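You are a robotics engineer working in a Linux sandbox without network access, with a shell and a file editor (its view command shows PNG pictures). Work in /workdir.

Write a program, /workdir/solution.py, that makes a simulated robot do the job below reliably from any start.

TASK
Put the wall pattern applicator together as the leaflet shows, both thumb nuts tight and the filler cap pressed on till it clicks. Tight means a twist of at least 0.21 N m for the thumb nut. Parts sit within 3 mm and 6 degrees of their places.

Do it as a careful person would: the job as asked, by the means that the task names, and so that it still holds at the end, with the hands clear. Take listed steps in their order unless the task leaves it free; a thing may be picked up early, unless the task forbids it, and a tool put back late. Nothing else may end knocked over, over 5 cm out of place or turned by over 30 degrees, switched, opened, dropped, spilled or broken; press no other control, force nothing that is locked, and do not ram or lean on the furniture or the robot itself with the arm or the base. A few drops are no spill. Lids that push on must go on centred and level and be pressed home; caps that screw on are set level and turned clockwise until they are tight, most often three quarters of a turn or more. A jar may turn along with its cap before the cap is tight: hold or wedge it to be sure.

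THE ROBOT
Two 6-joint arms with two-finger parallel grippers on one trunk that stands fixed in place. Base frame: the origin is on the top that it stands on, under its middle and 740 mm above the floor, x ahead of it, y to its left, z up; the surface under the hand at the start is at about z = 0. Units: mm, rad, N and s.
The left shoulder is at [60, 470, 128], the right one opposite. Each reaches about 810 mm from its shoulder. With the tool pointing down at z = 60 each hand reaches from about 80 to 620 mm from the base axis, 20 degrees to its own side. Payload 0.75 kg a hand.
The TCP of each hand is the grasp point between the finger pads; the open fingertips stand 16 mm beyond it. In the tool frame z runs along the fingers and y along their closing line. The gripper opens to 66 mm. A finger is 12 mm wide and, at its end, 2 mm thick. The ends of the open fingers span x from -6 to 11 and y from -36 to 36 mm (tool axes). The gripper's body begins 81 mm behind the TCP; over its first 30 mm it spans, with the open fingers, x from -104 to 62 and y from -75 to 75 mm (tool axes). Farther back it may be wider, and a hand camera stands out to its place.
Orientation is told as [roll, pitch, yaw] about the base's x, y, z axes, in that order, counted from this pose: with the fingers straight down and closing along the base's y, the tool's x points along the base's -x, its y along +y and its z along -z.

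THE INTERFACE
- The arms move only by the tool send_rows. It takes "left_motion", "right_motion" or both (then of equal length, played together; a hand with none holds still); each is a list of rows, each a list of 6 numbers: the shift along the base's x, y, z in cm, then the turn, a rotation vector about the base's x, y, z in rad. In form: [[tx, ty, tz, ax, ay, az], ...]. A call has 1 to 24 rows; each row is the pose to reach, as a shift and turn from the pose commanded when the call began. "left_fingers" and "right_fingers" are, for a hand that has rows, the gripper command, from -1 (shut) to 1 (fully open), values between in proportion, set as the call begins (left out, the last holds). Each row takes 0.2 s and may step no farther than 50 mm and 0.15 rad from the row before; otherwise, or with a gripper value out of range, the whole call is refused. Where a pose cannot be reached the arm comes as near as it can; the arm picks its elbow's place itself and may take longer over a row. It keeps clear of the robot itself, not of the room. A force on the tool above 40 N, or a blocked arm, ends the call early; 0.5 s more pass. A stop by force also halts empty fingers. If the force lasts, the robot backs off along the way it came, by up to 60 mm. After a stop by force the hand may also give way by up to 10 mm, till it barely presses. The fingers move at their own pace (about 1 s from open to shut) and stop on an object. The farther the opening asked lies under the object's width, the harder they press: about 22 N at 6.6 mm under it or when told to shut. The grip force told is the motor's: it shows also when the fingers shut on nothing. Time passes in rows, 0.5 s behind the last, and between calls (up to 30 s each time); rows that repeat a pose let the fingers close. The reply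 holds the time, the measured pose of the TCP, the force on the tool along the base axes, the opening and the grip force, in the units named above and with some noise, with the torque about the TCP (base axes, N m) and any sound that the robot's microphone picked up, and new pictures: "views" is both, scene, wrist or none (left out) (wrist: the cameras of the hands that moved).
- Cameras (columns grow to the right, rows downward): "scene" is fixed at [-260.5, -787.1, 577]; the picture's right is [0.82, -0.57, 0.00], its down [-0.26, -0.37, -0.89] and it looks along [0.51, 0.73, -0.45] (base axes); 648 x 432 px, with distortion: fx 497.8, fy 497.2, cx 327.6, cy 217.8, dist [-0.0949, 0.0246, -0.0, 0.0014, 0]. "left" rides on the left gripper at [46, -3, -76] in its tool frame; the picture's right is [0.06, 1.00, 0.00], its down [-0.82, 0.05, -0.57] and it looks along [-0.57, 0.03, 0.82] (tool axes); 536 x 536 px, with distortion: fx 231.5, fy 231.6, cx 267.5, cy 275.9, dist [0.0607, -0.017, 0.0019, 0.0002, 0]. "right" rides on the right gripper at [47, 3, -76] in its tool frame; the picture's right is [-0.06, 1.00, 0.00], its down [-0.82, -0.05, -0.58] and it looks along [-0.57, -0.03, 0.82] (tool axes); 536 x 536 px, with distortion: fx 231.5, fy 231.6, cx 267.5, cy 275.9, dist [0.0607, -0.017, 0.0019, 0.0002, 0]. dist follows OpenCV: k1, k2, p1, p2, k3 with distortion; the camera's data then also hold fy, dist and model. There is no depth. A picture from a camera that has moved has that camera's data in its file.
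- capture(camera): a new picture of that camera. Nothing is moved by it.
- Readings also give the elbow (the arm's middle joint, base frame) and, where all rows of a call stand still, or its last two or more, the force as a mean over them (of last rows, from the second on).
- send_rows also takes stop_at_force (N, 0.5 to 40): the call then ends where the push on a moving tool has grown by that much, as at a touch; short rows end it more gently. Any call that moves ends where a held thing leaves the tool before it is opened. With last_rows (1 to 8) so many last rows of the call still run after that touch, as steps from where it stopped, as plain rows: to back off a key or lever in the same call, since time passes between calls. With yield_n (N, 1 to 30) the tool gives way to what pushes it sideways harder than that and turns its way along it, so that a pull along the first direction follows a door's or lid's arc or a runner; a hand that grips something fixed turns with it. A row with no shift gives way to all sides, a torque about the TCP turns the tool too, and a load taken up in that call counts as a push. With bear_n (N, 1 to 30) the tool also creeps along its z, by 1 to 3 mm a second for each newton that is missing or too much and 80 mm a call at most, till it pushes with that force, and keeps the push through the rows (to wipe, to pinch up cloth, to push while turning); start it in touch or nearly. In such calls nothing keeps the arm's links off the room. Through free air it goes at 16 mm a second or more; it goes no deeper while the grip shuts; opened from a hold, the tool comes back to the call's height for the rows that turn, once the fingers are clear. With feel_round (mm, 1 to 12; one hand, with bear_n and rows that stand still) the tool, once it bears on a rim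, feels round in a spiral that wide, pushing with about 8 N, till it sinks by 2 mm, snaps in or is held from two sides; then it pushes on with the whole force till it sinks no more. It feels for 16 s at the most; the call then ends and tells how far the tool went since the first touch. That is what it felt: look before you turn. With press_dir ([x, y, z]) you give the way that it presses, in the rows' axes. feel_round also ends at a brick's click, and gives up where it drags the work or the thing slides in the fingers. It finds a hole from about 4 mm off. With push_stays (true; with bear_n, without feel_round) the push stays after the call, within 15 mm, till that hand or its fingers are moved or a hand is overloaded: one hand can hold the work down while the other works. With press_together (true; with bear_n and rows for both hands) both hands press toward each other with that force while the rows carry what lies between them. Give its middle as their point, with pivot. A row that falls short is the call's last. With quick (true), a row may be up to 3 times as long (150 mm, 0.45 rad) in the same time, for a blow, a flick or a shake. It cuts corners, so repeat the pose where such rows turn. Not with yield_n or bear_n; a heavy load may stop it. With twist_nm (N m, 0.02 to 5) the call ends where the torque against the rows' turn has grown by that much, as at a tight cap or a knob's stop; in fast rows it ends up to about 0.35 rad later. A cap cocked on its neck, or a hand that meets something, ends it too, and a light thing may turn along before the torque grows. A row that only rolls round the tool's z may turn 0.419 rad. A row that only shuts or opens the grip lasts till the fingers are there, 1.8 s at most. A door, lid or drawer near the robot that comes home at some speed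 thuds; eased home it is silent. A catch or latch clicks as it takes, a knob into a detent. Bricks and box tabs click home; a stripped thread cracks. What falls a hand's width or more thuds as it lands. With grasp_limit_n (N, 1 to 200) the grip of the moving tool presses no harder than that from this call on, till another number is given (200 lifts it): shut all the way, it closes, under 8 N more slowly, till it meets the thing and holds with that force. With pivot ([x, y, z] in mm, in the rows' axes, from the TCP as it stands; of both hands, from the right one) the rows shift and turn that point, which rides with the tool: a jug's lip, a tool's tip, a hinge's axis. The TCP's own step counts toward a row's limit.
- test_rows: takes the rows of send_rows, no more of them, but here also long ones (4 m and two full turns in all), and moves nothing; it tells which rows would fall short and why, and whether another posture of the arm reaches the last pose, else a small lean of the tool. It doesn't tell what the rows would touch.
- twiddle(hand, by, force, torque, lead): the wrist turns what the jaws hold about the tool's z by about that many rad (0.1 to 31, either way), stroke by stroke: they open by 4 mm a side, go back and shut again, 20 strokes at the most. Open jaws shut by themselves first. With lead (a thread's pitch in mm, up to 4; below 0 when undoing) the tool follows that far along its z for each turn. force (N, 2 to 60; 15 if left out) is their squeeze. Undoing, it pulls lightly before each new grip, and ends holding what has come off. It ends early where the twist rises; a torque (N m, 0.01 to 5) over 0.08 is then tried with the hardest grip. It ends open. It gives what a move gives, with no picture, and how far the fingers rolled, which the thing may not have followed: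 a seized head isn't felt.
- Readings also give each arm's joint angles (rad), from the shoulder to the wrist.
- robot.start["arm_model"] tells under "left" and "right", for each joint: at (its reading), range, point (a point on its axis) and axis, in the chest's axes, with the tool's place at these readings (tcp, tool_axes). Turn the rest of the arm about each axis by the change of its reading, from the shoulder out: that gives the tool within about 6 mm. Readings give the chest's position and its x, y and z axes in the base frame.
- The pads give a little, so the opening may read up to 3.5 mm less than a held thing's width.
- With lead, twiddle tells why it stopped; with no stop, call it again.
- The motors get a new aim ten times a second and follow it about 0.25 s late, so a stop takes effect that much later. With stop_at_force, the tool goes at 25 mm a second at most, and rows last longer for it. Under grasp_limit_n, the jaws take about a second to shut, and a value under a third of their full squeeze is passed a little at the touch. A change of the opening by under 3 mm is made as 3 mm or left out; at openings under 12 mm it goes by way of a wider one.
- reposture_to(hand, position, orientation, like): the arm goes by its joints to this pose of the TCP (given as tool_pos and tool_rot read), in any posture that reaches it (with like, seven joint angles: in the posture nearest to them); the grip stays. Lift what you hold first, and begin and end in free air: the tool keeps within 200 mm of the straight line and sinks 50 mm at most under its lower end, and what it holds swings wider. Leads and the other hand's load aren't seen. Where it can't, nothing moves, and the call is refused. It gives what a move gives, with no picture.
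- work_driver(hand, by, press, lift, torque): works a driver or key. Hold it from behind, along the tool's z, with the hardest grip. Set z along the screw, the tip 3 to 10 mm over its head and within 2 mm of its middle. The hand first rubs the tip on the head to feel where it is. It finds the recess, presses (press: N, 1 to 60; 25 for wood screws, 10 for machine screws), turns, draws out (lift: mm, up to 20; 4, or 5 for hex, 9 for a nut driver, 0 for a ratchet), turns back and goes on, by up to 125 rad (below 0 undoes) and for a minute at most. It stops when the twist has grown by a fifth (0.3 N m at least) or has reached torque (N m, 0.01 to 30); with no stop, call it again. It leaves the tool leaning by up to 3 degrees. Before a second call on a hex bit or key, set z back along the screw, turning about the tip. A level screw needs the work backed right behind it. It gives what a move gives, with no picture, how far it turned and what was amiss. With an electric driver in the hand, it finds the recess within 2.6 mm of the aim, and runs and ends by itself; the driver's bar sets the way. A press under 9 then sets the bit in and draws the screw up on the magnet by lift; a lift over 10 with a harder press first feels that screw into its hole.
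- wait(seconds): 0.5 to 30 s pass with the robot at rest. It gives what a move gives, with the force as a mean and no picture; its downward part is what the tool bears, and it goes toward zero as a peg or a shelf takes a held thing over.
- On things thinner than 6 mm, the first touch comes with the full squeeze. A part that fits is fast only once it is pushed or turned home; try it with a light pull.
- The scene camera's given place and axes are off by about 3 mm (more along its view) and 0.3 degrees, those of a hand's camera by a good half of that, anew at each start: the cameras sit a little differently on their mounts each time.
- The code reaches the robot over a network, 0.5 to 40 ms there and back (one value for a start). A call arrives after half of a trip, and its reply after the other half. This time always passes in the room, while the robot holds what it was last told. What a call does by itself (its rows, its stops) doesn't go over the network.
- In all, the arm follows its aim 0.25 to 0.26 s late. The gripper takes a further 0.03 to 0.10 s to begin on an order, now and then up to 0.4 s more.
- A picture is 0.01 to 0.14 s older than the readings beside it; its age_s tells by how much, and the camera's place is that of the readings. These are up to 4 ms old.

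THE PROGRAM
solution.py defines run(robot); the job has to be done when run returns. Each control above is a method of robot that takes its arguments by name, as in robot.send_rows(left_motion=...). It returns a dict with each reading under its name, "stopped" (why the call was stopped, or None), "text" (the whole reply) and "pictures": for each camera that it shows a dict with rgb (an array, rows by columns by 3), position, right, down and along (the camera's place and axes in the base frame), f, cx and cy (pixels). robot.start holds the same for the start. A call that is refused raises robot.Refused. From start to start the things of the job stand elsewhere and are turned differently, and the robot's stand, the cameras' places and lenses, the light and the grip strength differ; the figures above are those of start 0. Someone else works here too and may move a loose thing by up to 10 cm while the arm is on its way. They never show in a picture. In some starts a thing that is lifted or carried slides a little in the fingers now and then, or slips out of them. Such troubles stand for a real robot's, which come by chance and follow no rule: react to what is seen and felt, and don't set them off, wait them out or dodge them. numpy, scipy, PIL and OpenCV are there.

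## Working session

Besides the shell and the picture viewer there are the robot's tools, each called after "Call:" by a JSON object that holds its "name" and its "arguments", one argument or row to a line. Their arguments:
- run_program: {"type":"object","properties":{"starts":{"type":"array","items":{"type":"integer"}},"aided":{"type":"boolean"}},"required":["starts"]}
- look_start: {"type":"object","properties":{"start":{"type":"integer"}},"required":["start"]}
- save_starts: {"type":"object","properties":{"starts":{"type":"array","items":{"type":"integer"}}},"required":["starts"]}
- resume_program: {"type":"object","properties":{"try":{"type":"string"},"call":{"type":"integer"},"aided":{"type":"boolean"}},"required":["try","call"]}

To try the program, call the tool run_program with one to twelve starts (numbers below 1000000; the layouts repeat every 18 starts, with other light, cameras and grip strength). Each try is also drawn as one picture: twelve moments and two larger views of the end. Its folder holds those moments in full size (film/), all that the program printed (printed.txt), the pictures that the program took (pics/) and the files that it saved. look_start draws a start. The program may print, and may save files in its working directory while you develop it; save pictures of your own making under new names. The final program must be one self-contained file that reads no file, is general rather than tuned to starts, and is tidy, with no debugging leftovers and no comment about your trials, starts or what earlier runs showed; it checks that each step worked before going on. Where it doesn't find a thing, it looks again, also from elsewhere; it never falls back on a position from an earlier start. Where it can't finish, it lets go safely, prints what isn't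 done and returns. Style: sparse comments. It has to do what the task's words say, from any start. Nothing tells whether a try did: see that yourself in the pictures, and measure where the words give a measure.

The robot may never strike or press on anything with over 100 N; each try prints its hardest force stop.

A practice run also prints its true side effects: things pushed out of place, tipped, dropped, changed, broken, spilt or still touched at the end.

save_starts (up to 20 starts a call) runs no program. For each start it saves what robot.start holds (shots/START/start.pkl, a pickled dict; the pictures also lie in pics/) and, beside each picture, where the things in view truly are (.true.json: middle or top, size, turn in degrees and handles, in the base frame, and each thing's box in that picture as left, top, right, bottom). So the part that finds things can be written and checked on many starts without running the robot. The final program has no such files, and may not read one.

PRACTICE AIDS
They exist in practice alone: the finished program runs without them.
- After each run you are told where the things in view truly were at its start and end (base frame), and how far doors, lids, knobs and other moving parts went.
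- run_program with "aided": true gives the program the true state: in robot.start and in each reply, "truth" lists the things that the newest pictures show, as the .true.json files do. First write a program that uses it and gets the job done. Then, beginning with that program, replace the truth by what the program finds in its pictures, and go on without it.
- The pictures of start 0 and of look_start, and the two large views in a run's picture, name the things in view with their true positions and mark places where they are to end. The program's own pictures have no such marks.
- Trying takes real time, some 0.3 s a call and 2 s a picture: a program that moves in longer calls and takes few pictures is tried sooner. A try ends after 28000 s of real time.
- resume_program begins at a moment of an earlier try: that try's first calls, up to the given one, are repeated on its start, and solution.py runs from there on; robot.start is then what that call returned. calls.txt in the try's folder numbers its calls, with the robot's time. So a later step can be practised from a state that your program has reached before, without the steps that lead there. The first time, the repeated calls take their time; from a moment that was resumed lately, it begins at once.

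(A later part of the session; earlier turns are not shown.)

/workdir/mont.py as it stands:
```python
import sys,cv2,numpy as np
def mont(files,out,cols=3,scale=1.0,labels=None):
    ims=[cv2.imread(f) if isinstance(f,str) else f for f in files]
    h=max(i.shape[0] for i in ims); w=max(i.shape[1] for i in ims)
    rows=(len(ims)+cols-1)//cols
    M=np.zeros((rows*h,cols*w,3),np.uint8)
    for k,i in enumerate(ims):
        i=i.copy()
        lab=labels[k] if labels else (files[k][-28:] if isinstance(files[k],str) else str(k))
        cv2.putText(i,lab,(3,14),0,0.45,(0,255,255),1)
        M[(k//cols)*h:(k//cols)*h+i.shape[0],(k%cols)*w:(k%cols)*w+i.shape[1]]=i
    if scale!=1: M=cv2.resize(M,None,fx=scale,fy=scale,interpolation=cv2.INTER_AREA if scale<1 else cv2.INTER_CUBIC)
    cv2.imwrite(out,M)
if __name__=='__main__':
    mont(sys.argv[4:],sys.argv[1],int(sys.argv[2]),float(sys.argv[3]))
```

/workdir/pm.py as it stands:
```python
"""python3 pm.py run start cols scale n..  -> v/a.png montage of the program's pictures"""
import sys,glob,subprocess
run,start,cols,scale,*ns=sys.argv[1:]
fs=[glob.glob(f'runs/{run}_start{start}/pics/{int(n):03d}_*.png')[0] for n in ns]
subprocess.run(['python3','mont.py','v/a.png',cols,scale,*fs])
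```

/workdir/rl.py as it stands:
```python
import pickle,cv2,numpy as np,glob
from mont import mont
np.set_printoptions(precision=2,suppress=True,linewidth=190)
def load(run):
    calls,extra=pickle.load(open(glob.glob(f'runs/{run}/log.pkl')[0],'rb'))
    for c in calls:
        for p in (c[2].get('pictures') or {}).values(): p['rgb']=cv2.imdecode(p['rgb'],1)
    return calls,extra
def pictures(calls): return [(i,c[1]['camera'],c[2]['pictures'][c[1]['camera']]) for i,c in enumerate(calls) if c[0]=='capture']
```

View /workdir/v/b.png

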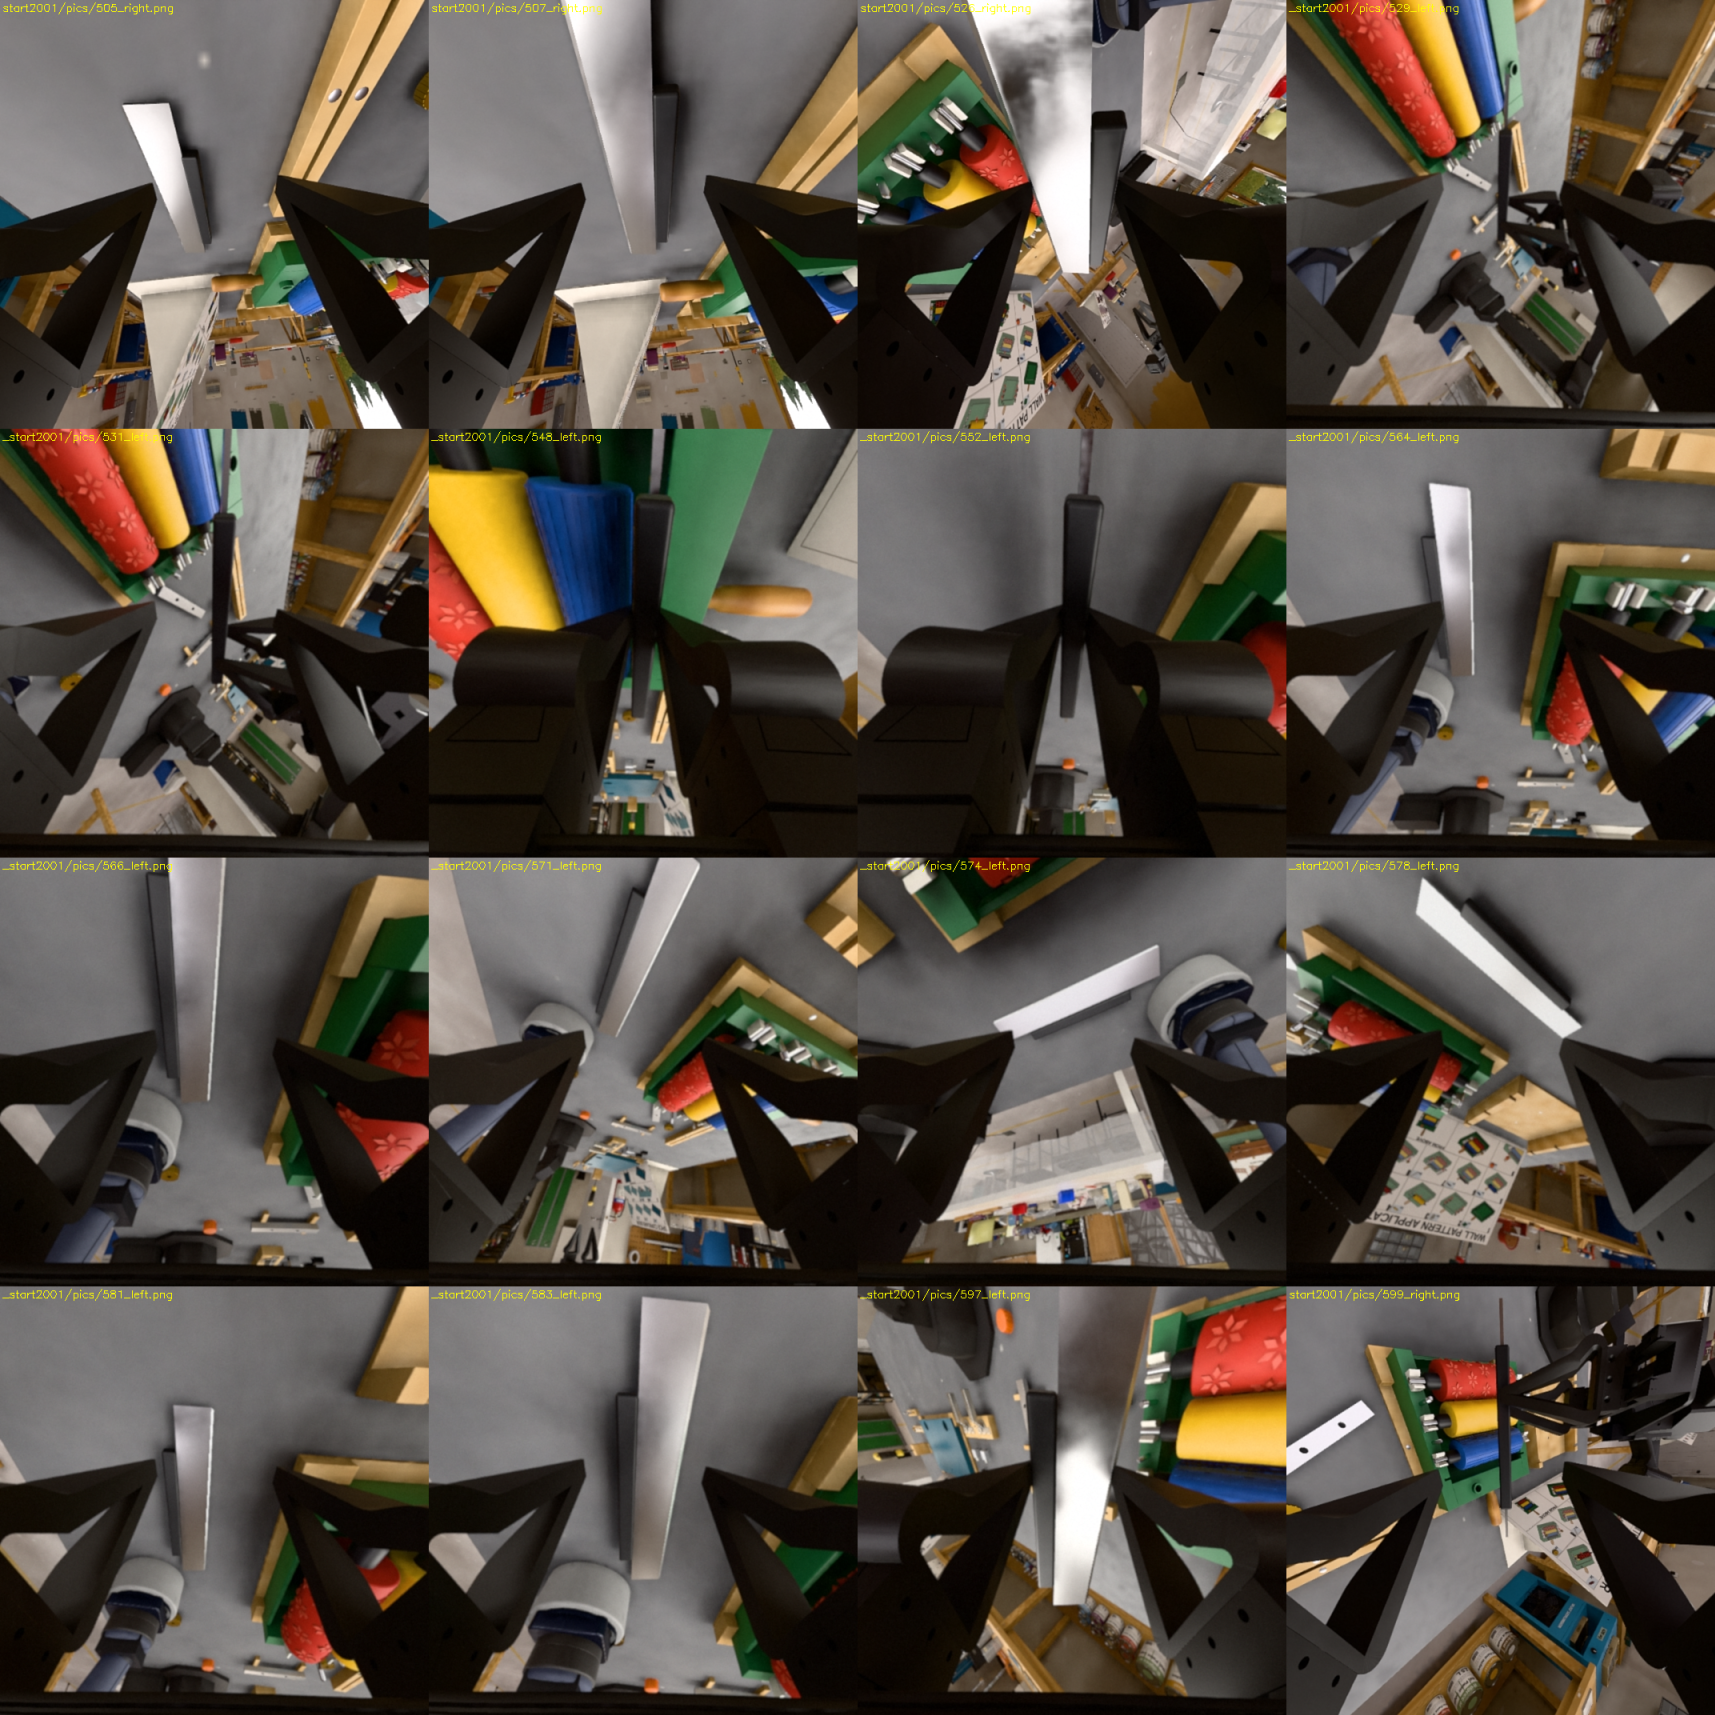

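View /workdir/v/a.png

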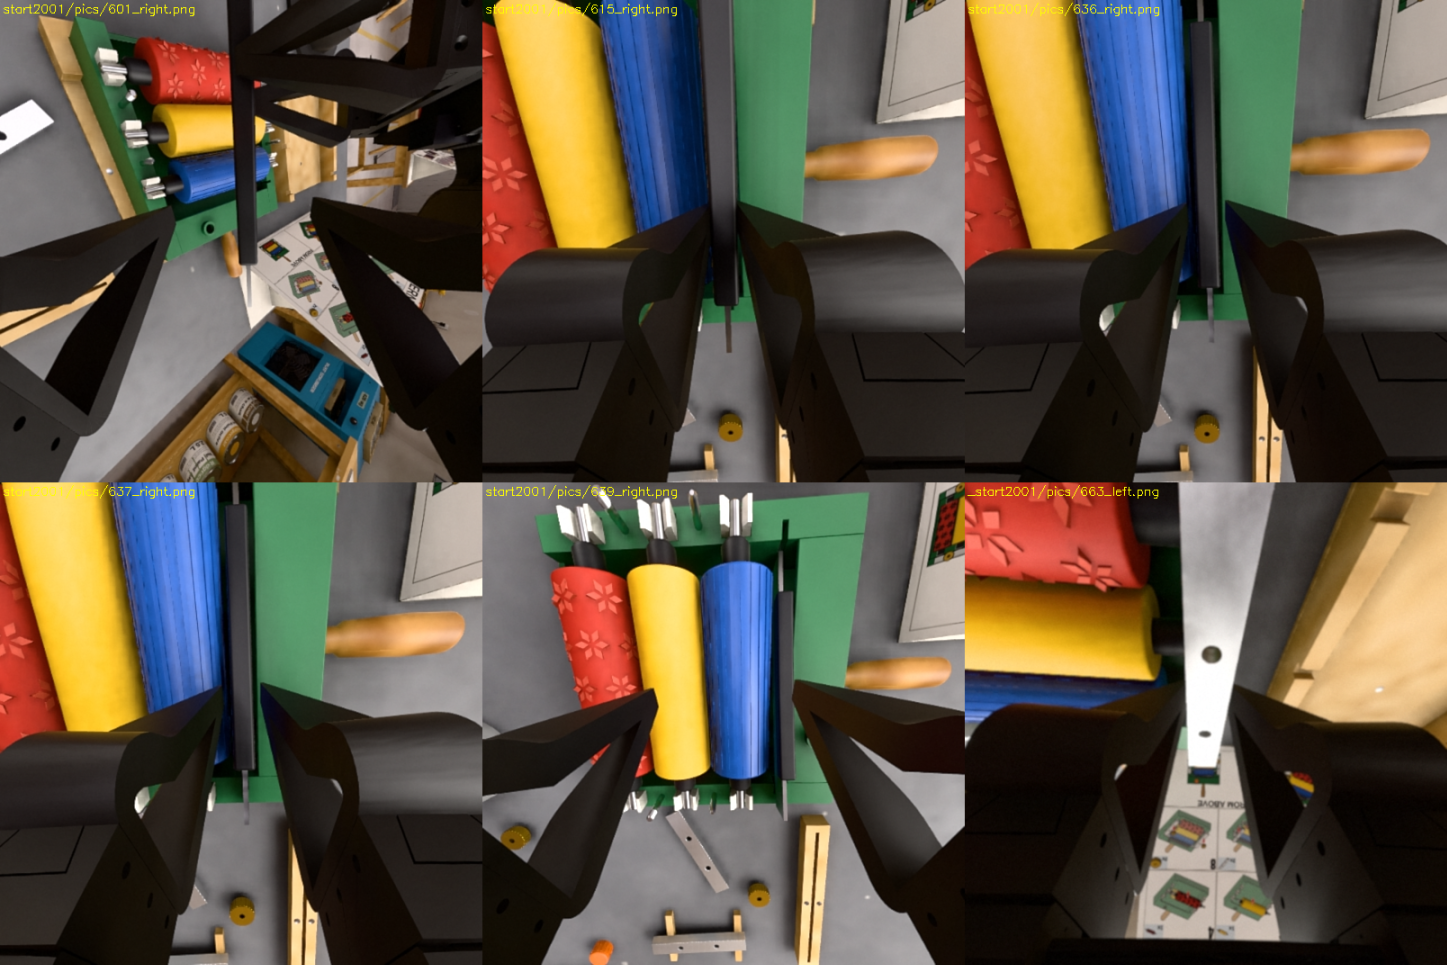

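```bash
cd /workdir; python3 pm.py 040 2004 4 0.8 467 487 490 492 506 520 522 524 528 577 579 584; awk '$1>=440 && $1<=505{printf "%s:%s:%s ", $1,$2,substr($4,1,4)}' runs/040_start2004/calls.txt; cat p/2_view.py
```

```text
440:808.6:capt 441:814.1:send 442:814.9:send 443:814.9:capt 444:816.4:send 445:816.4:capt 446:817.6:send 447:818.9:send 448:820.2:send 449:822.8:send 450:825.5:send 451:826.6:send 452:827.7:send 453:828.7:send 454:830.8:send 455:832.3:send 456:836.9:send 457:841.8:send 458:841.8:capt 459:844.8:send 460:847.3:send 461:849.8:send 462:852.4:send 463:854.9:send 464:857.4:send 465:859.2:send 466:860.5:send 467:861.8:send 468:863.1:send 469:863.9:send 470:864.8:send 471:866.5:send 472:866.5:capt 473:868.3:send 474:868.4:capt 475:870.5:send 476:870.6:capt 477:872.0:send 478:872.7:send 479:876.1:send 480:876.1:capt 481:880.7:send 482:880.7:capt 483:886.1:send 484:888.5:send 485:888.5:capt 486:900.2:send 487:900.9:send 488:902.5:send 489:902.5:capt 490:905.4:send 491:905.5:capt 492:908.4:send 493:908.4:capt 494:910.6:send 495:910.6:capt 496:912.7:send 497:912.7:capt 498:914.7:send 499:914.7:capt 500:916.9:send 501:916.9:capt 502:918.8:send 503:918.8:capt 504:921.0:send 505:921.0:capt 

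# ---------------------------------------------------------------- shapes

def hull(corners):
    """A convex solid as rows (normal, offset); inside, every row is negative."""
    planes = ConvexHull(corners).equations
    return planes[np.unique(planes.round(4), axis=0, return_index=True)[1]]


def cuboid(low, high):
    return np.c_[np.r_[np.eye(3), -np.eye(3)], np.r_[-np.maximum(low, high), np.minimum(low, high)]]


def moved(solids, M):
    back = inv(M)
    return [solid @ back for solid in solids]


def hidden(solids, eye, points, grow):
    """Which points lie behind or inside the solids, grown by so many mm, seen from the eye."""
    mask = np.zeros(len(points), bool)
    rays = points - eye
    for solid in solids:
        slope = rays @ solid[:, :3].T + 1e-12
        t = (grow - solid[:, 3] - solid[:, :3] @ eye) / slope
        mask |= np.where(slope < 0, t, 0).max(1) < np.where(slope < 0, 1, t).min(1).clip(None, 1)
    return mask


def clearance(solids, points):
    return min(((points @ solid[:, :3].T + solid[:, 3]).max(1).min(initial=np.inf) for solid in solids), default=np.inf)


class Shape:
    """Edges to look for in pictures, with solids and surface points to keep clear of."""

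    def __init__(self, spacing):
        self.spacing = spacing
        self.points, self.tangents, self.cloud = (np.zeros((0, 3)) for _ in range(3))
        self.solids, self.bulks, self.barrels, self.fillets = [], [], [], []

    def edges(self, points, tangents):
        self.points = np.r_[self.points, points]
        self.tangents = np.r_[self.tangents, np.broadcast_to(tangents, points.shape)]

    def line(self, a, b, spacing=None):
        a, b = np.array(a, float), np.array(b, float)
        length = norm(b - a)
        n = max(1, round(length / (spacing or self.spacing)))
        end = min(0.25, 0.8 / length)
        self.edges(a + (end + (1 - 2 * end) * (np.arange(n)[:, None] + 0.5) / n) * (b - a), (b - a) / length)

    def outline(self, corners, spacing=None):
        for a, b in zip(corners, corners[1:] + corners[:1]):
            self.line(a, b, spacing)

    def rectangle(self, x0, x1, y0, y1, z, spacing=None):
        self.outline([(x0, y0, z), (x1, y0, z), (x1, y1, z), (x0, y1, z)], spacing)

    def circle(self, centre, radius, n, axis=2):
        a = np.arange(n) * 2 * math.pi / n
        plane = np.roll(np.eye(3), -axis - 1, 0)[:2]
        self.edges(centre + radius * np.c_[np.cos(a), np.sin(a)] @ plane, np.c_[-np.sin(a), np.cos(a)] @ plane)

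    def box(self, low, high, drawn=False, grain=5):
        self.solids.append(cuboid(low, high))
        self.bulks.append(np.array(list(itertools.product(*zip(low, high))), float))
        steps = [np.linspace(a, b, math.ceil(abs(b - a) / grain) + 1) for a, b in zip(low, high)]
        grid = np.stack(np.meshgrid(*steps), -1).reshape(-1, 3)
        self.cloud = np.r_[self.cloud, grid[((grid == low) | (grid == high)).any(1)]]
        if drawn:
            for z in low[2], high[2]:
                self.rectangle(low[0], high[0], low[1], high[1], z)
            for x, y in itertools.product((low[0], high[0]), (low[1], high[1])):
                self.line((x, y, low[2]), (x, y, high[2]), 2)

    def barrel(self, foot, radius, length, n=0, axis=2):
        axes, foot = np.roll(np.eye(3), -axis - 1, 0), np.array(foot, float)
        sides = 8 if radius < 5 else 20
        a = np.arange(sides) * 2 * math.pi / sides
        ring = np.c_[np.cos(a), np.sin(a)] @ axes[:2]
        normals = np.r_[ring, [axes[2], -axes[2]]]
        self.solids.append(np.c_[normals, -normals @ foot - np.r_[[radius * math.cos(a[1] / 2)] * sides, length, 0]])
        along = np.linspace(0, length, math.ceil(length / 5) + 1)[:, None, None] * axes[2]
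        self.bulks.append((foot + radius * ring + along[[0, -1]]).reshape(-1, 3))
        self.cloud = np.r_[self.cloud, (foot + radius * ring + along).reshape(-1, 3), [foot, foot + length * axes[2]]]
        if n:
            self.barrels.append((foot, axes[2], radius, length * np.linspace(0.15, 0.85, n)[:, None]))

    @cached_property
    def middle(self):
        return (self.cloud.min(0) + self.cloud.max(0)) / 2

    @cached_property
    def radius(self):
        return norm(self.cloud - self.middle, axis=1).max()

    def seen_from(self, eye):
        """Edge points and tangents that the shape itself does not hide."""
        points, tangents = [self.points], [self.tangents]
        for foot, axis, radius, heights in self.barrels:
            out = eye - foot - axis * ((eye - foot) @ axis)
            k = min(radius / norm(out), 1)
            out = out / norm(out)
            across = np.cross(axis, out) * math.sqrt(1 - k * k)
            for side in -1, 1:
                points.append(foot + radius * (k * out + side * across) + heights * axis)
                tangents.append(np.broadcast_to(axis, points[-1].shape))
        for radius, z, rounding in self.fillets:
            out = np.array([(math.cos(a), math.sin(a), 0) for a in np.arange(0, 360, 9) * DEG])
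            core = (radius - rounding) * out + (z - rounding) * Z
            slope = -((eye - core) * out).sum(1, keepdims=True) / (eye[2] - z + rounding + 1e-9)
            far = slope[:, 0] > 0
            points.append((core + rounding * (out + slope * Z) / np.hypot(1, slope))[far])
            tangents.append(np.cross(Z, out[far]))
        points, tangents = np.concatenate(points), np.concatenate(tangents)
        shown = ~hidden(self.solids, eye, points, -0.15)
        return points[shown], tangents[shown]


FINGER = np.array([(-1.4, 0, 16.6), (8.4, 0, 16.6), (8.4, 1.9, 16.6), (-1.4, 1.9, 16.6), (16.7, 20.3, -25),
                   (-16, 20.3, -25), (-27, 3, -55), (24, 3, -55), (24, 30, -60), (-27, 30, -60)])
FINGER_SOLID = hull(FINGER)
PADS, TIPS = 12 * Z, 16.6 * Z
PALM = [((-35, -75, -112), (25, 75, -75)), ((-105, -23, -128), (-35, 23, -80)),
        ((25, -12, -100), (53, 12, -52)), ((-40, -40, -235), (62, 40, -100))]
PALM_SOLIDS = [cuboid(*box) for box in PALM]
PALM_CORNERS = np.array([corner for box in PALM for corner in itertools.product(*zip(*box))], float)


def finger_solids(width):
    solid = FINGER_SOLID @ shift(y=-width / 2)
    return [solid, solid * [1, -1, 1, 1]]


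def finger_corners(width):
    corners = FINGER + width / 2 * Y
    return [corners, corners * [1, -1, 1]]


def finger_shape(width):
    shape = Shape(1.5)
    for s in -1, 1:
        y = s * width / 2
        shape.line((8.42, y + s * 1.88, 16.6), (16.65, y + s * 20.32, -25))
        shape.line((-1.4, y - s * 0.08, 16.6), (-23.56, y + s * 6.02, -45))
        shape.line((-1.4, y - s * 0.08, 16.6), (8.42, y - s * 0.08, 16.6), 1)
    return shape


# ---------------------------------------------------------------- pictures

HUES = {"red": (345, 26, 0.45), "orange": (11, 17, 0.35), "wood": (28, 16, 0.25), "yellow": (38.5, 22, 0.25),
        "green": (95, 70, 0.15), "blue": (205, 35, 0.45)}  # first hue, span, least saturation
TINTS = {name: k for k, name in enumerate(["bare", "pale", *HUES])}


def camera_pose(picture):
    u, _, v = np.linalg.svd(np.array([picture["right"], picture["down"], picture["along"]]).T)
    M = shift(*picture["position"])
    M[:3, :3] = u @ v
    return M


class View:
    """A picture from a wrist camera."""

    def __init__(self, arm, picture):
        self.arm, self.q, self.width = arm, arm.q.copy(), arm.width
        self.rgb = picture["rgb"]
        self.size = self.rgb.shape[0]
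        self.lens = np.array([[picture["f"], 0, picture["cx"]], [0, picture["fy"], picture["cy"]], [0, 0, 1]])
        self.dist = np.array(picture["dist"], float)
        self.update()

    def update(self):
        self.tool = self.arm.tool(self.q)
        self.pose = self.tool @ self.arm.mount
        self.eye, self.back = self.pose[:3, 3], inv(self.pose)

    def pixels(self, points):
        points = apply(self.back, points)
        k1, k2, p1, p2 = self.dist[:4]
        x, y = (np.clip(points[..., i] / np.maximum(points[..., 2], 1e-3), -1.6, 1.6) for i in (0, 1))
        r = x * x + y * y
        k = 1 + r * (k1 + k2 * r)
        u = x * k + 2 * p1 * x * y + p2 * (r + 2 * x * x)
        v = y * k + p1 * (r + 2 * y * y) + 2 * p2 * x * y
        return np.stack([u, v], -1) * self.lens.diagonal()[:2] + self.lens[:2, 2]

    def ground(self, pixels, z):
        """Where the pixels' rays meet the level z."""
        flat = cv2.undistortPoints(np.array(pixels, float).reshape(-1, 1, 2), self.lens, self.dist)[:, 0]
        rays = np.c_[flat, np.ones(len(flat))] @ self.pose[:3, :3].T
        return self.eye + rays * ((z - self.eye[2]) / np.minimum(rays[:, 2], -1e-3))[:, None]

    @property
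    @lru_cache(8)
    def image(self):
        return cv2.GaussianBlur(self.rgb.astype(np.float32), (0, 0), 0.6)

    @cached_property
    def free(self):
        """Pixels that the fingers leave free."""
        mask = np.ones((self.size, self.size), np.uint8)
        t = np.linspace(0, 1, 7)[:, None, None, None]
        for corners in finger_corners(self.width):
            chords = (t * corners[:, None] + (1 - t) * corners).reshape(-1, 3)
            cv2.fillConvexPoly(mask, cv2.convexHull(self.pixels(apply(self.tool, chords)).astype(np.int32)), 0)
        mask[[0, -1]] = mask[:, [0, -1]] = mask[int(0.8 * self.size):] = 0
        return cv2.erode(mask, np.ones((7, 7))) > 0

    def sample(self, layer, pixels):
        at = (pixels + 0.5).astype(int).clip(0, self.size - 1)
        return layer[at[..., 1], at[..., 0]]

    def shows(self, points):
        return self.sample(self.free, self.pixels(points))

    @property
    @lru_cache(12)
    def contrast(self):
        """How well an edge of each of eight directions fits at each pixel."""
        image = cv2.GaussianBlur(self.image, (0, 0), 0.8)
        gx, gy = cv2.Sobel(image, -1, 1, 0) / 8, cv2.Sobel(image, -1, 0, 1) / 8
        xx, xy, yy = (gx * gx).sum(2), (gx * gy).sum(2), (gy * gy).sum(2)
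        slopes = [np.sqrt(np.abs(xx * c * c + 2 * xy * c * s + yy * s * s))
                  for c, s in ((math.cos(a), math.sin(a)) for a in np.arange(8) * math.pi / 8)]
        total = np.sqrt(xx + yy) + 8
        return np.array([100 * (slopes[k] - slopes[k - 4]) / total * self.free for k in range(8)], np.int8)

    @cached_property
    def tints(self):
        """For each pixel, a bit for each of TINTS that it has."""
        top, bottom = self.image.max(2), self.image.min(2)
        bare = (top - bottom < 0.25 * top) & (top > 60) & (top < 230) & self.free
        table = np.median(self.image[bare if bare.sum() > 2000 else self.free], 0) + 1
        for spread in (161, 161), (61, 61):
            ratio = self.image / table
            top, bottom = ratio.max(2), ratio.min(2)
            bare = ((top - bottom < 0.12 * top) & (top > 0.7) & (top < 1.17) & self.free).astype(np.float32)[..., None]
            table = (cv2.blur(self.image * bare, spread) + 0.01 * table) / (cv2.blur(bare, spread)[..., None] + 0.01)
        hue, saturation, value = cv2.split(cv2.cvtColor((self.image / table).astype(np.float32), cv2.COLOR_RGB2HSV))
        grey = (saturation < 0.22) & (value > 0.55)
        pale = grey & (value + 2.5 * saturation * (abs(hue - 50) < 25) > 1.17)
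        hues = [(saturation > least) & (value > 0.3) & ((hue - low) % 360 < span) for low, span, least in HUES.values()]
        return np.packbits(np.dstack([grey & ~pale, pale, *hues]), axis=-1)

    def tints_at(self, pixels):
        return np.unpackbits(self.sample(self.tints, pixels), axis=-1)


# ---------------------------------------------------------------- fitting shapes to pictures

def trace(view, shape, M, blinds=None):
    """The shape's visible edge points with their pixels and the edges' normals there."""
    points, tangents = shape.seen_from(apply(inv(M), view.eye))
    world = apply(M, points)
    pixels = view.pixels(world)
    keep = (pixels > 4).all(1) & (pixels < view.size - 5).all(1)
    if blinds is not None:
        keep &= ~hidden(moved(finger_solids(view.width), view.tool), view.eye, world, 1.3)
        keep &= ~hidden(blinds, view.eye, world, 0.8)
    along = view.pixels(world[keep] + 0.1 * tangents[keep] @ M[:3, :3].T) - pixels[keep]
    along /= norm(along, axis=1, keepdims=True) + 1e-12
    return points[keep], pixels[keep], along[:, ::-1] * [-1, 1]


def match(view, pixels, normals, reach):
    """Offset along each normal to the likeliest edge within reach, and a weight for it."""
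    steps = np.arange(-reach - 1.5, reach + 1.6, 0.5)
    line = pixels[:, None] + normals[:, None] * steps[:, None]
    aside = (normals[:, ::-1] * [-1, 1])[:, None]
    profile = sum(cv2.remap(view.image, (line + k * aside).astype(np.float32), None, cv2.INTER_CUBIC,
                            borderMode=cv2.BORDER_REPLICATE) for k in (-1, 0, 1)) / 3
    slope = norm(profile[:, 2:] - profile[:, :-2], axis=2)
    before, here, after = slope[:, :-2], slope[:, 1:-1], slope[:, 2:]
    merit = ((here >= after) & (here > before)) * np.minimum(here, 25) * np.exp(-1.4 * (steps[2:-2] / reach) ** 2)
    best = np.arange(len(pixels)), merit.argmax(1)
    a, b, c = before[best], here[best], after[best]
    offset = steps[2:-2][best[1]] + 0.25 * (a - c) / np.minimum(a - 2 * b + c, -1e-6)
    return offset, ((merit[best] > 0) & (b > 4.5)) * np.minimum(b / 20, 1)


Fit = namedtuple("Fit", "pose score count information")


def fit(shape, M, views, doubt, reaches=(4, 3, 2, 1.5), blinds=(), axes=None):
    """Refines the pose M; doubt is how far off it may be along and about the given axes."""
    axes = placed(np.eye(4), M[:3, 3]) if axes is None else axes
    local = inv(axes) @ M
    prior = np.diag(1 / np.array(doubt, float) ** 2)
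    d, information, good, count = np.zeros(6), prior, 0, 0
    for reach in (*reaches, reaches[-1]):
        M = axes @ exp(d) @ local
        slopes, offsets, weights = [], [], []
        for view in views:
            points, pixels, normals = trace(view, shape, M, blinds)
            if len(points):
                world = apply(M, points)
                push = np.stack([((view.pixels(world + 0.01 * e) - pixels) * normals).sum(1) * 100
                                 for e in axes[:3, :3].T], 1)
                slopes.append(np.c_[push, np.cross(apply(exp(d) @ local, points) - d[:3], push)])
                for store, value in zip((offsets, weights), match(view, pixels, normals, reach)):
                    store.append(value)
        if not slopes:
            return Fit(M, 0, 0, prior)
        J, offset, weight = np.concatenate(slopes), np.concatenate(offsets), np.concatenate(weights)
        step = np.zeros(6)
        for scale in 0.6, 0.4, 0.25, 0.25:
            w = weight ** 2 / (1 + ((offset - J @ step) / (scale * reach)) ** 2)
            information = J.T @ (J * w[:, None]) + prior
            step = np.linalg.solve(information, J.T @ (w * offset) - prior @ d)
        d = d + step
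        good, count = ((np.abs(offset - J @ step) < 0.7) & (weight > 0)).sum(), len(offset)
    return Fit(axes @ exp(d) @ local, good / count, count, information)


def search(shape, guesses, views, reach, step, best=3, slack=0):
    """Slides each guess over the table and returns the poses whose edges fit best; views may differ by slack steps."""
    span = np.arange(-reach, reach + 0.01, step)
    moves = np.stack(np.meshgrid(span, span), -1).reshape(-1, 2)
    found = []
    for M in guesses:
        total, count = np.zeros(len(moves)), 10
        for view in views:
            points, pixels, normals = trace(view, shape, M)
            pick = np.flatnonzero(view.sample(view.free, pixels))
            pick = pick[::1 + len(pick) // 120]
            world, pixels = apply(M, points[pick]), pixels[pick]
            way = np.round(np.arctan2(normals[pick, 1], normals[pick, 0]) * 8 / math.pi).astype(int) % 8
            drift = np.stack([view.pixels(world + e) - pixels for e in (X, Y)], 1)
            at = (pixels[:, None] + moves @ drift + 0.5).astype(int).clip(0, view.size - 1)
            merit = view.contrast[way[:, None], at[..., 1], at[..., 0]].sum(0).astype(np.float32)
            near = cv2.dilate(merit.reshape(len(span), -1), np.ones((2 * slack + 1,) * 2)).ravel()
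            total += 0.8 * near + 0.2 * merit
            count += len(pick)
        found.append((total.max() / count, shift(*moves[total.argmax()]) @ M))
    return [M for _, M in sorted(found, key=lambda f: -f[0])[:best]]


def best_fit(shape, guesses, views, doubt, **options):
    return max((fit(shape, M, views, doubt, **options) for M in guesses),
               key=lambda f: f.score * f.count / (f.count + 10))
```

View /workdir/v/a.png

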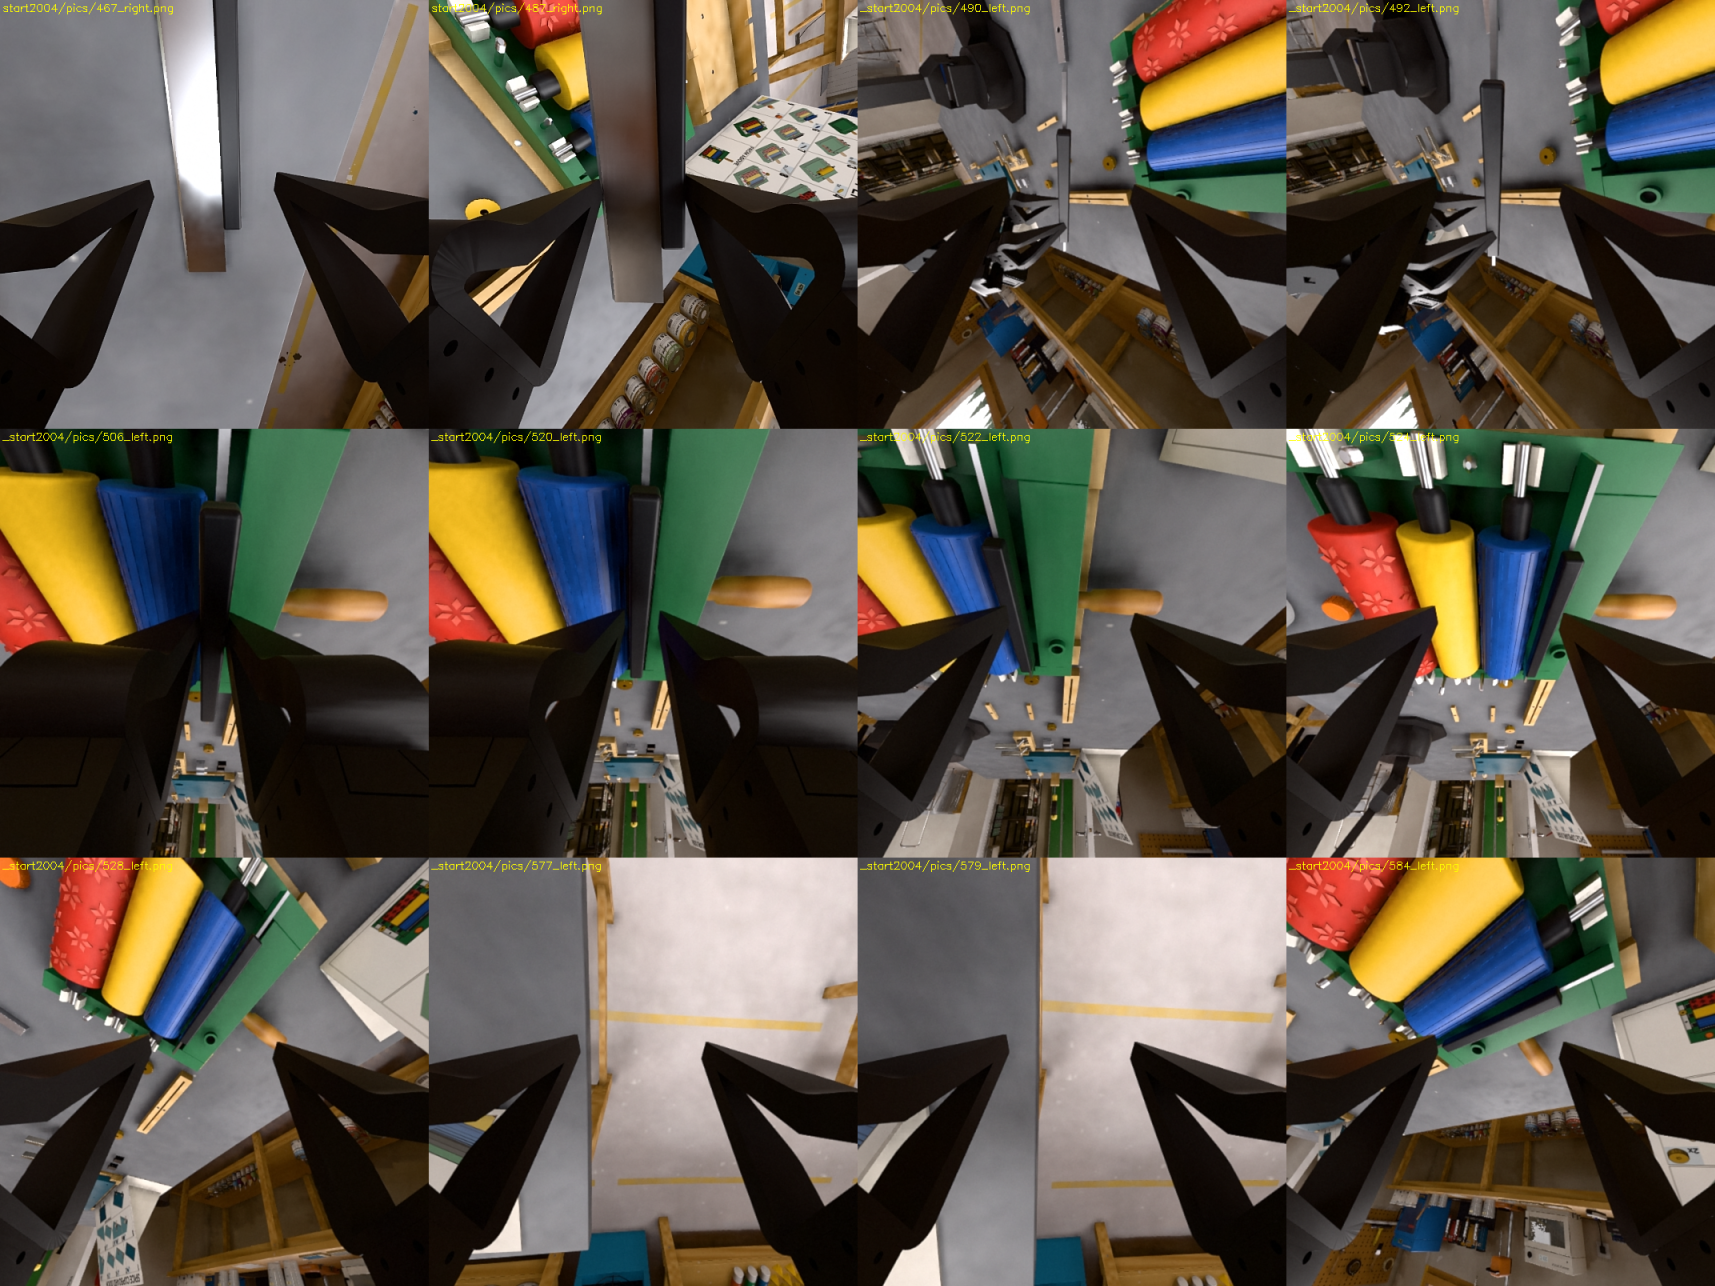

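```bash
cd /workdir; python3 pm.py 040 2008 4 0.8 694 703 705 720 740 742 745 789 793 797 1005 1010; awk '$1>=625 && $1<=705{printf "%s:%s:%s ", $1,$2,substr($4,1,4)}' runs/040_start2008/calls.txt; cat runs/040_start2008/pics/720_right.json; cat rp.py; ls runs/*/log.pkl | wc -l; df -h . | tail -1
```

```text
625:1188.3:capt 626:1190.8:send 627:1192.1:send 628:1193.4:send 629:1195.9:send 630:1198.5:send 631:1201.0:send 632:1203.5:send 633:1204.8:send 634:1206.1:send 635:1207.2:send 636:1208.8:send 637:1214.2:send 638:1215.4:send 639:1215.4:capt 640:1216.8:send 641:1218.1:send 642:1219.5:send 643:1220.8:send 644:1221.5:send 645:1222.4:send 646:1224.0:send 647:1225.9:send 648:1225.9:capt 649:1227.5:send 650:1227.5:capt 651:1229.7:send 652:1231.1:send 653:1232.4:send 654:1234.9:send 655:1237.4:send 656:1240.0:send 657:1242.5:send 658:1244.4:send 659:1245.7:send 660:1247.0:send 661:1248.2:send 662:1249.7:send 663:1253.3:send 664:1253.3:capt 665:1254.7:send 666:1257.2:send 667:1259.7:send 668:1261.4:send 669:1262.8:send 670:1264.1:send 671:1266.6:send 672:1269.1:send 673:1271.7:send 674:1274.2:send 675:1276.7:send 676:1279.2:send 677:1280.9:send 678:1282.3:send 679:1289.4:send 680:1290.1:send 681:1291.0:send 682:1292.8:send 683:1294.6:send 684:1294.6:capt 685:1299.1:send 686:1299.2:capt 687:1304.5:send 688:1306.9:send 689:1306.9:capt 690:1316.6:send 691:1319.5:send 692:1321.0:send 693:1321.0:capt 694:1324.0:send 695:1324.0:capt 696:1326.9:send 697:1326.9:capt 698:1329.0:send 699:1329.1:capt 700:1331.2:send 701:1331.2:capt 702:1333.2:send 703:1333.2:capt 704:1335.4:send 705:1335.4:capt {"position": [268.1, -69.8, 195.6], "right": [-0.8346, 0.5503, 0.0244], "down": [0.4648, 0.6799, 0.5672], "along": [0.2956, 0.4848, -0.8232], "f": 231.5, "cx": 267.5, "cy": 275.9, "fy": 231.6, "dist":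 [0.0607, -0.017, 0.0019, 0.0002, 0], "model": "radial", "age_s": 0.026}from rl import *
import src,time,os
exec(open('dev0.py').read(),src.__dict__)
from src import *
class Replay:
    """replays a log; motion calls are matched loosely: jump to the reading before the next capture"""
    Refused=KeyError
    def __init__(s,calls): s.calls=calls[:1];s.all=calls;s.start=calls[0][2];s.n=0
    def nextcap(s): return next((n for n in range(s.n+1,len(s.all)) if s.all[n][0]=='capture'),len(s.all))
    def send_rows(s,**kw):
        side='left' if 'left_motion' in kw else 'right';n=s.nextcap()
        return [c for c in s.all[:n] if c[0]!='capture'][-1][2]
    def capture(s,**kw):
        s.n=s.nextcap();s.calls=s.all[:s.n+1];assert s.all[s.n][1]==kw;return s.all[s.n][2]
def views_at(job,calls,ns):
    A={a.side:a for a in job.arms};V=[]
    for n in ns:
        a=A[calls[n][1]['camera']];a.read([c for c in calls[:n] if c[0]!='capture'][-1][2]);V.append(View(a,calls[n][2]['pictures'][a.side]))
    return V
def job_at(run,step):
    calls,(LOG,S)=load(run);r=Replay(calls);r.start=calls[S[step]['call']][2];return restore(r,S[step]),calls,LOG
61
/dev/vda        252G  6.0G   76G   8% /
```

View /workdir/v/a.png

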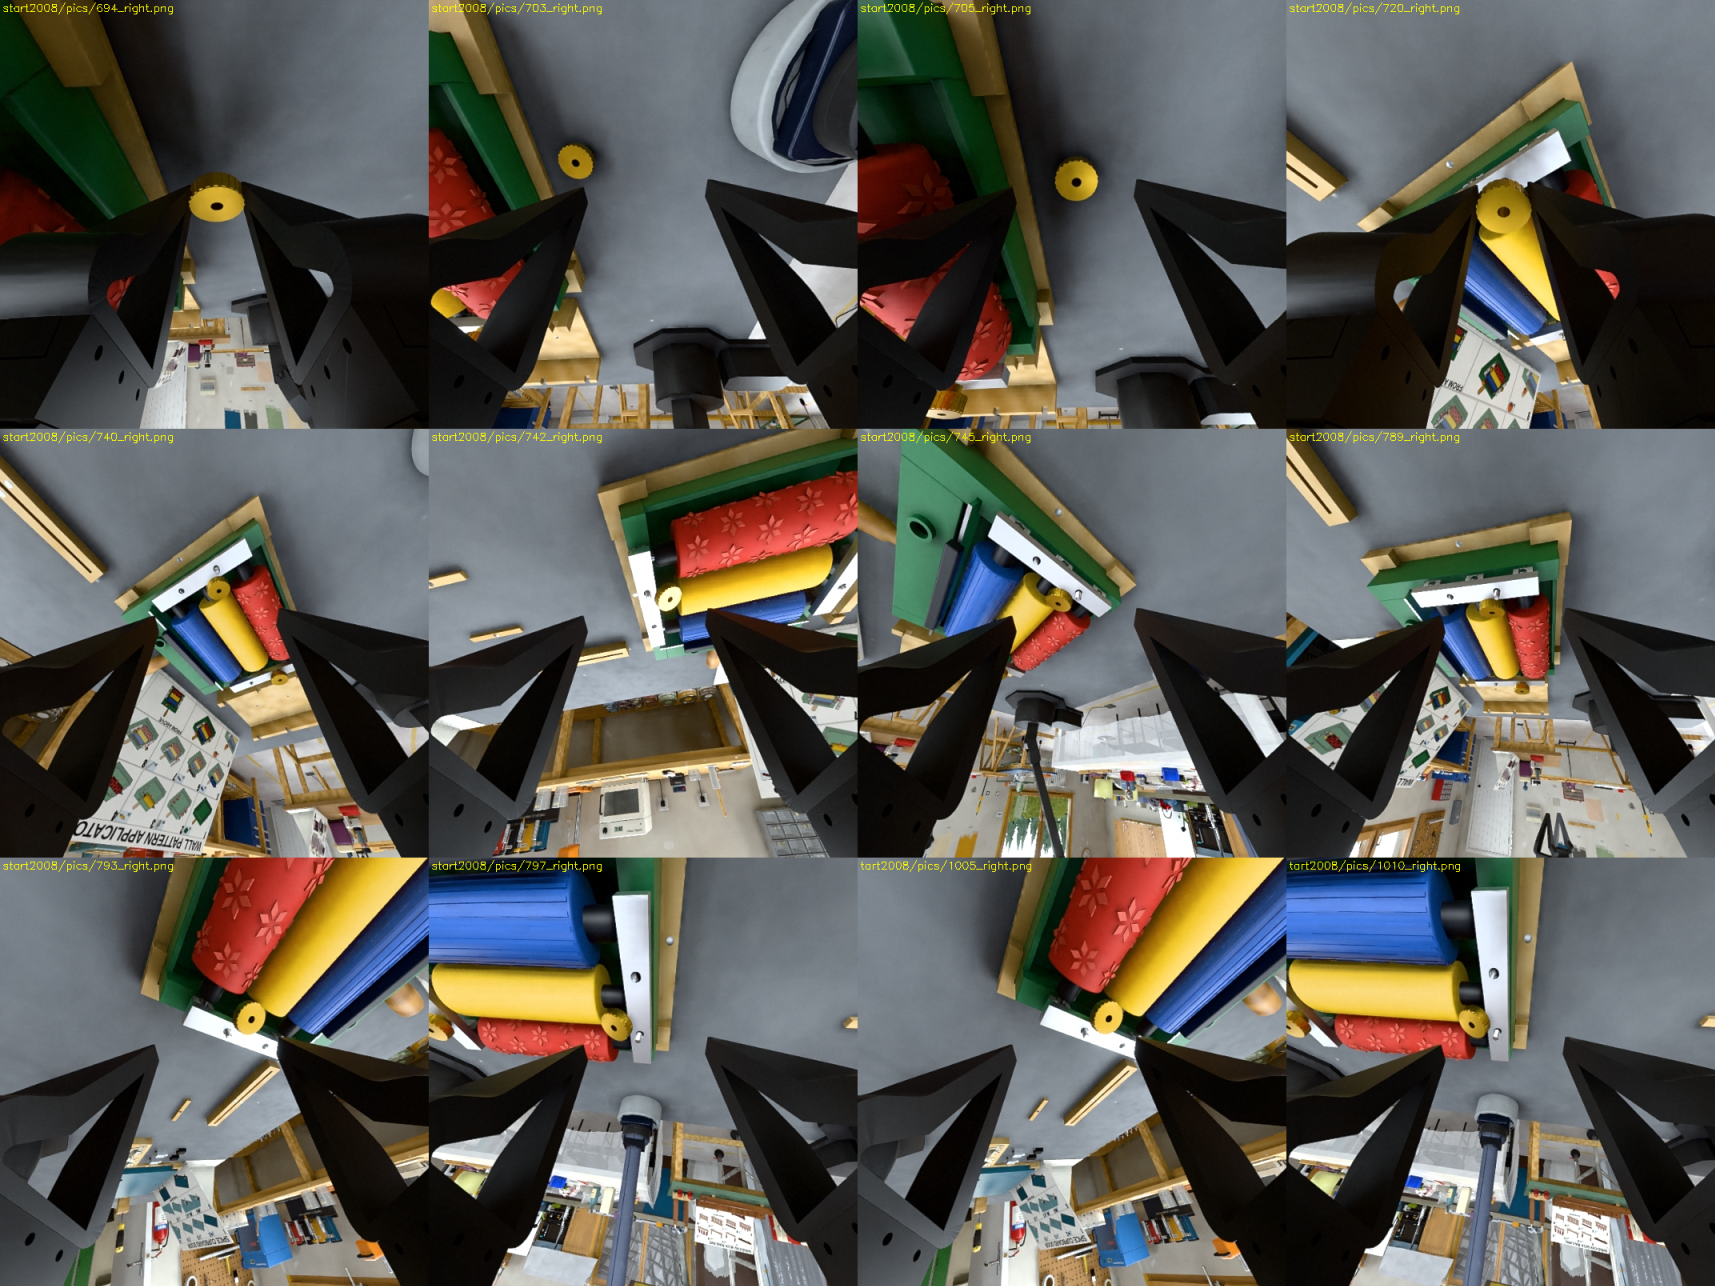

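```bash
cd /workdir; ls -la runs/*/log.pkl | awk '{print $5, $9}' | sed 's/runs.//; s/.log.pkl//' | tr '\n' ';'; cat rl.py sh.py; ls runs/040_start2008/pics | head -8
```

```text
10376665 003_start0;14547751 007_start0;15255716 007_start9;1536445 008_start0;1691336 009_start0;2016128 010_start0;25488375 011_start0;24251354 011_start3;24745491 011_start9;1950582 012_start9;1692828 013_start0;22863208 014_start0;23514039 014_start9;39239894 015_start0;32810315 015_start10;36010775 015_start2;2141541 016_start2;3729125 017_start0;3395834 018_start0;7075433 019_start0;8764460 020_start0;5219153 021_start0;14297341 022_start100;15224407 022_start101;14807747 022_start102;13497265 022_start103;15874466 022_start104;14982392 022_start105;13426282 022_start106;15587875 022_start107;15918697 022_start108;14054799 023_start109;14491773 023_start110;14971862 023_start111;15079644 023_start112;13488012 023_start113;15892509 023_start114;15604782 023_start115;15350059 023_start116;15058488 023_start117;23553586 025_start0;24279533 025_start1;27217387 025_start5;3469350 026_start3;26546556 027_start214;22845804 035_start240;25022869 035_start273;22390702 035_start289;25649677 035_start295;26182923 035_start296;23465305 035_start297;24293169 035_start301;24790387 035_start304;1283188 038_start0;1243957 038_start1004;1294916 038_start17;1339147 038_start9;24338961 039_start1002;24225903 039_start1003;24016266 039_start1004;23013659 039_start17;import pickle,cv2,numpy as np,glob
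from mont import mont
np.set_printoptions(precision=2,suppress=True,linewidth=190)
def load(run):
    calls,extra=pickle.load(open(glob.glob(f'runs/{run}/log.pkl')[0],'rb'))
    for c in calls:
        for p in (c[2].get('pictures') or {}).values(): p['rgb']=cv2.imdecode(p['rgb'],1)
    return calls,extra
def pictures(calls): return [(i,c[1]['camera'],c[2]['pictures'][c[1]['camera']]) for i,c in enumerate(calls) if c[0]=='capture']
"""show logged fits: python3 sh.py run n1 n2 ... [-c cols] [-r radius]"""
from rl import *
import src,sys
from src import *
KN={k.name:k.shape for k in vars(src).values() if isinstance(k,Kind)};KN['frame']=FRAME
class FA: pass
def mkview(calls,LOG,n):
    p=list(calls[n][2]['pictures'].values())[0];es=[e for e in LOG if e[0]==n]
    a=FA();a.q=np.zeros(6);a.width=es[0][6] if es else 66;T=es[0][4] if es else np.eye(4);a.tool=lambda q:T;a.mount=inv(T)@es[0][5] if es else np.eye(4)
    return View(a,p),es
def show(run,ns,r=130,cols=3,sz=600,gam=.7,plain=False,centre=None):
    calls,(LOG,_)=load(run);ims=[]
    for n in ns:
        while calls[n][0]!='capture': n-=1
        v,es=mkview(calls,LOG,n);c=np.array([268,215.]);pts=[]
        for e in es:
            p=trace(v,KN[e[2]],e[7],())[1];pts.append(p)
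            if e[2]!='frame' and len(p): c=(p.min(0)+p.max(0))/2
        if centre is not None: c=np.array(centre,float)
        sc=sz/(2*r);A=np.array([[sc,0,sz/2-c[0]*sc],[0,sc,sz/2-c[1]*sc]])
        im=cv2.warpAffine((255*(v.rgb[:,:,::-1]/255)**gam).astype('u1'),A,(sz,sz),flags=cv2.INTER_CUBIC)
        for p,col in zip(pts,[(0,0,255),(255,0,255),(255,255,0)]*5):
            for q in (p*sc+A[:,2]) if not plain else []: cv2.circle(im,tuple(np.round(q*16).astype(int)),18,col,-1,cv2.LINE_AA,4)
        ims.append(im)
    mont(ims,'v/a.png',cols,labels=[str(n) for n in ns])
if __name__=='__main__':
    import argparse;P=argparse.ArgumentParser();P.add_argument('run');P.add_argument('n',type=int,nargs='+');P.add_argument('-r',type=int,default=130);P.add_argument('-c',type=int,default=3);P.add_argument('-s',type=int,default=500);P.add_argument('-p',action='store_true')
    a=P.parse_args();show(a.run,a.n,a.r,a.c,a.s,plain=a.p)
000_left.json
000_left.png
000_right.json
000_right.png
000_scene.json
000_scene.png
006_left.json
006_left.png
```

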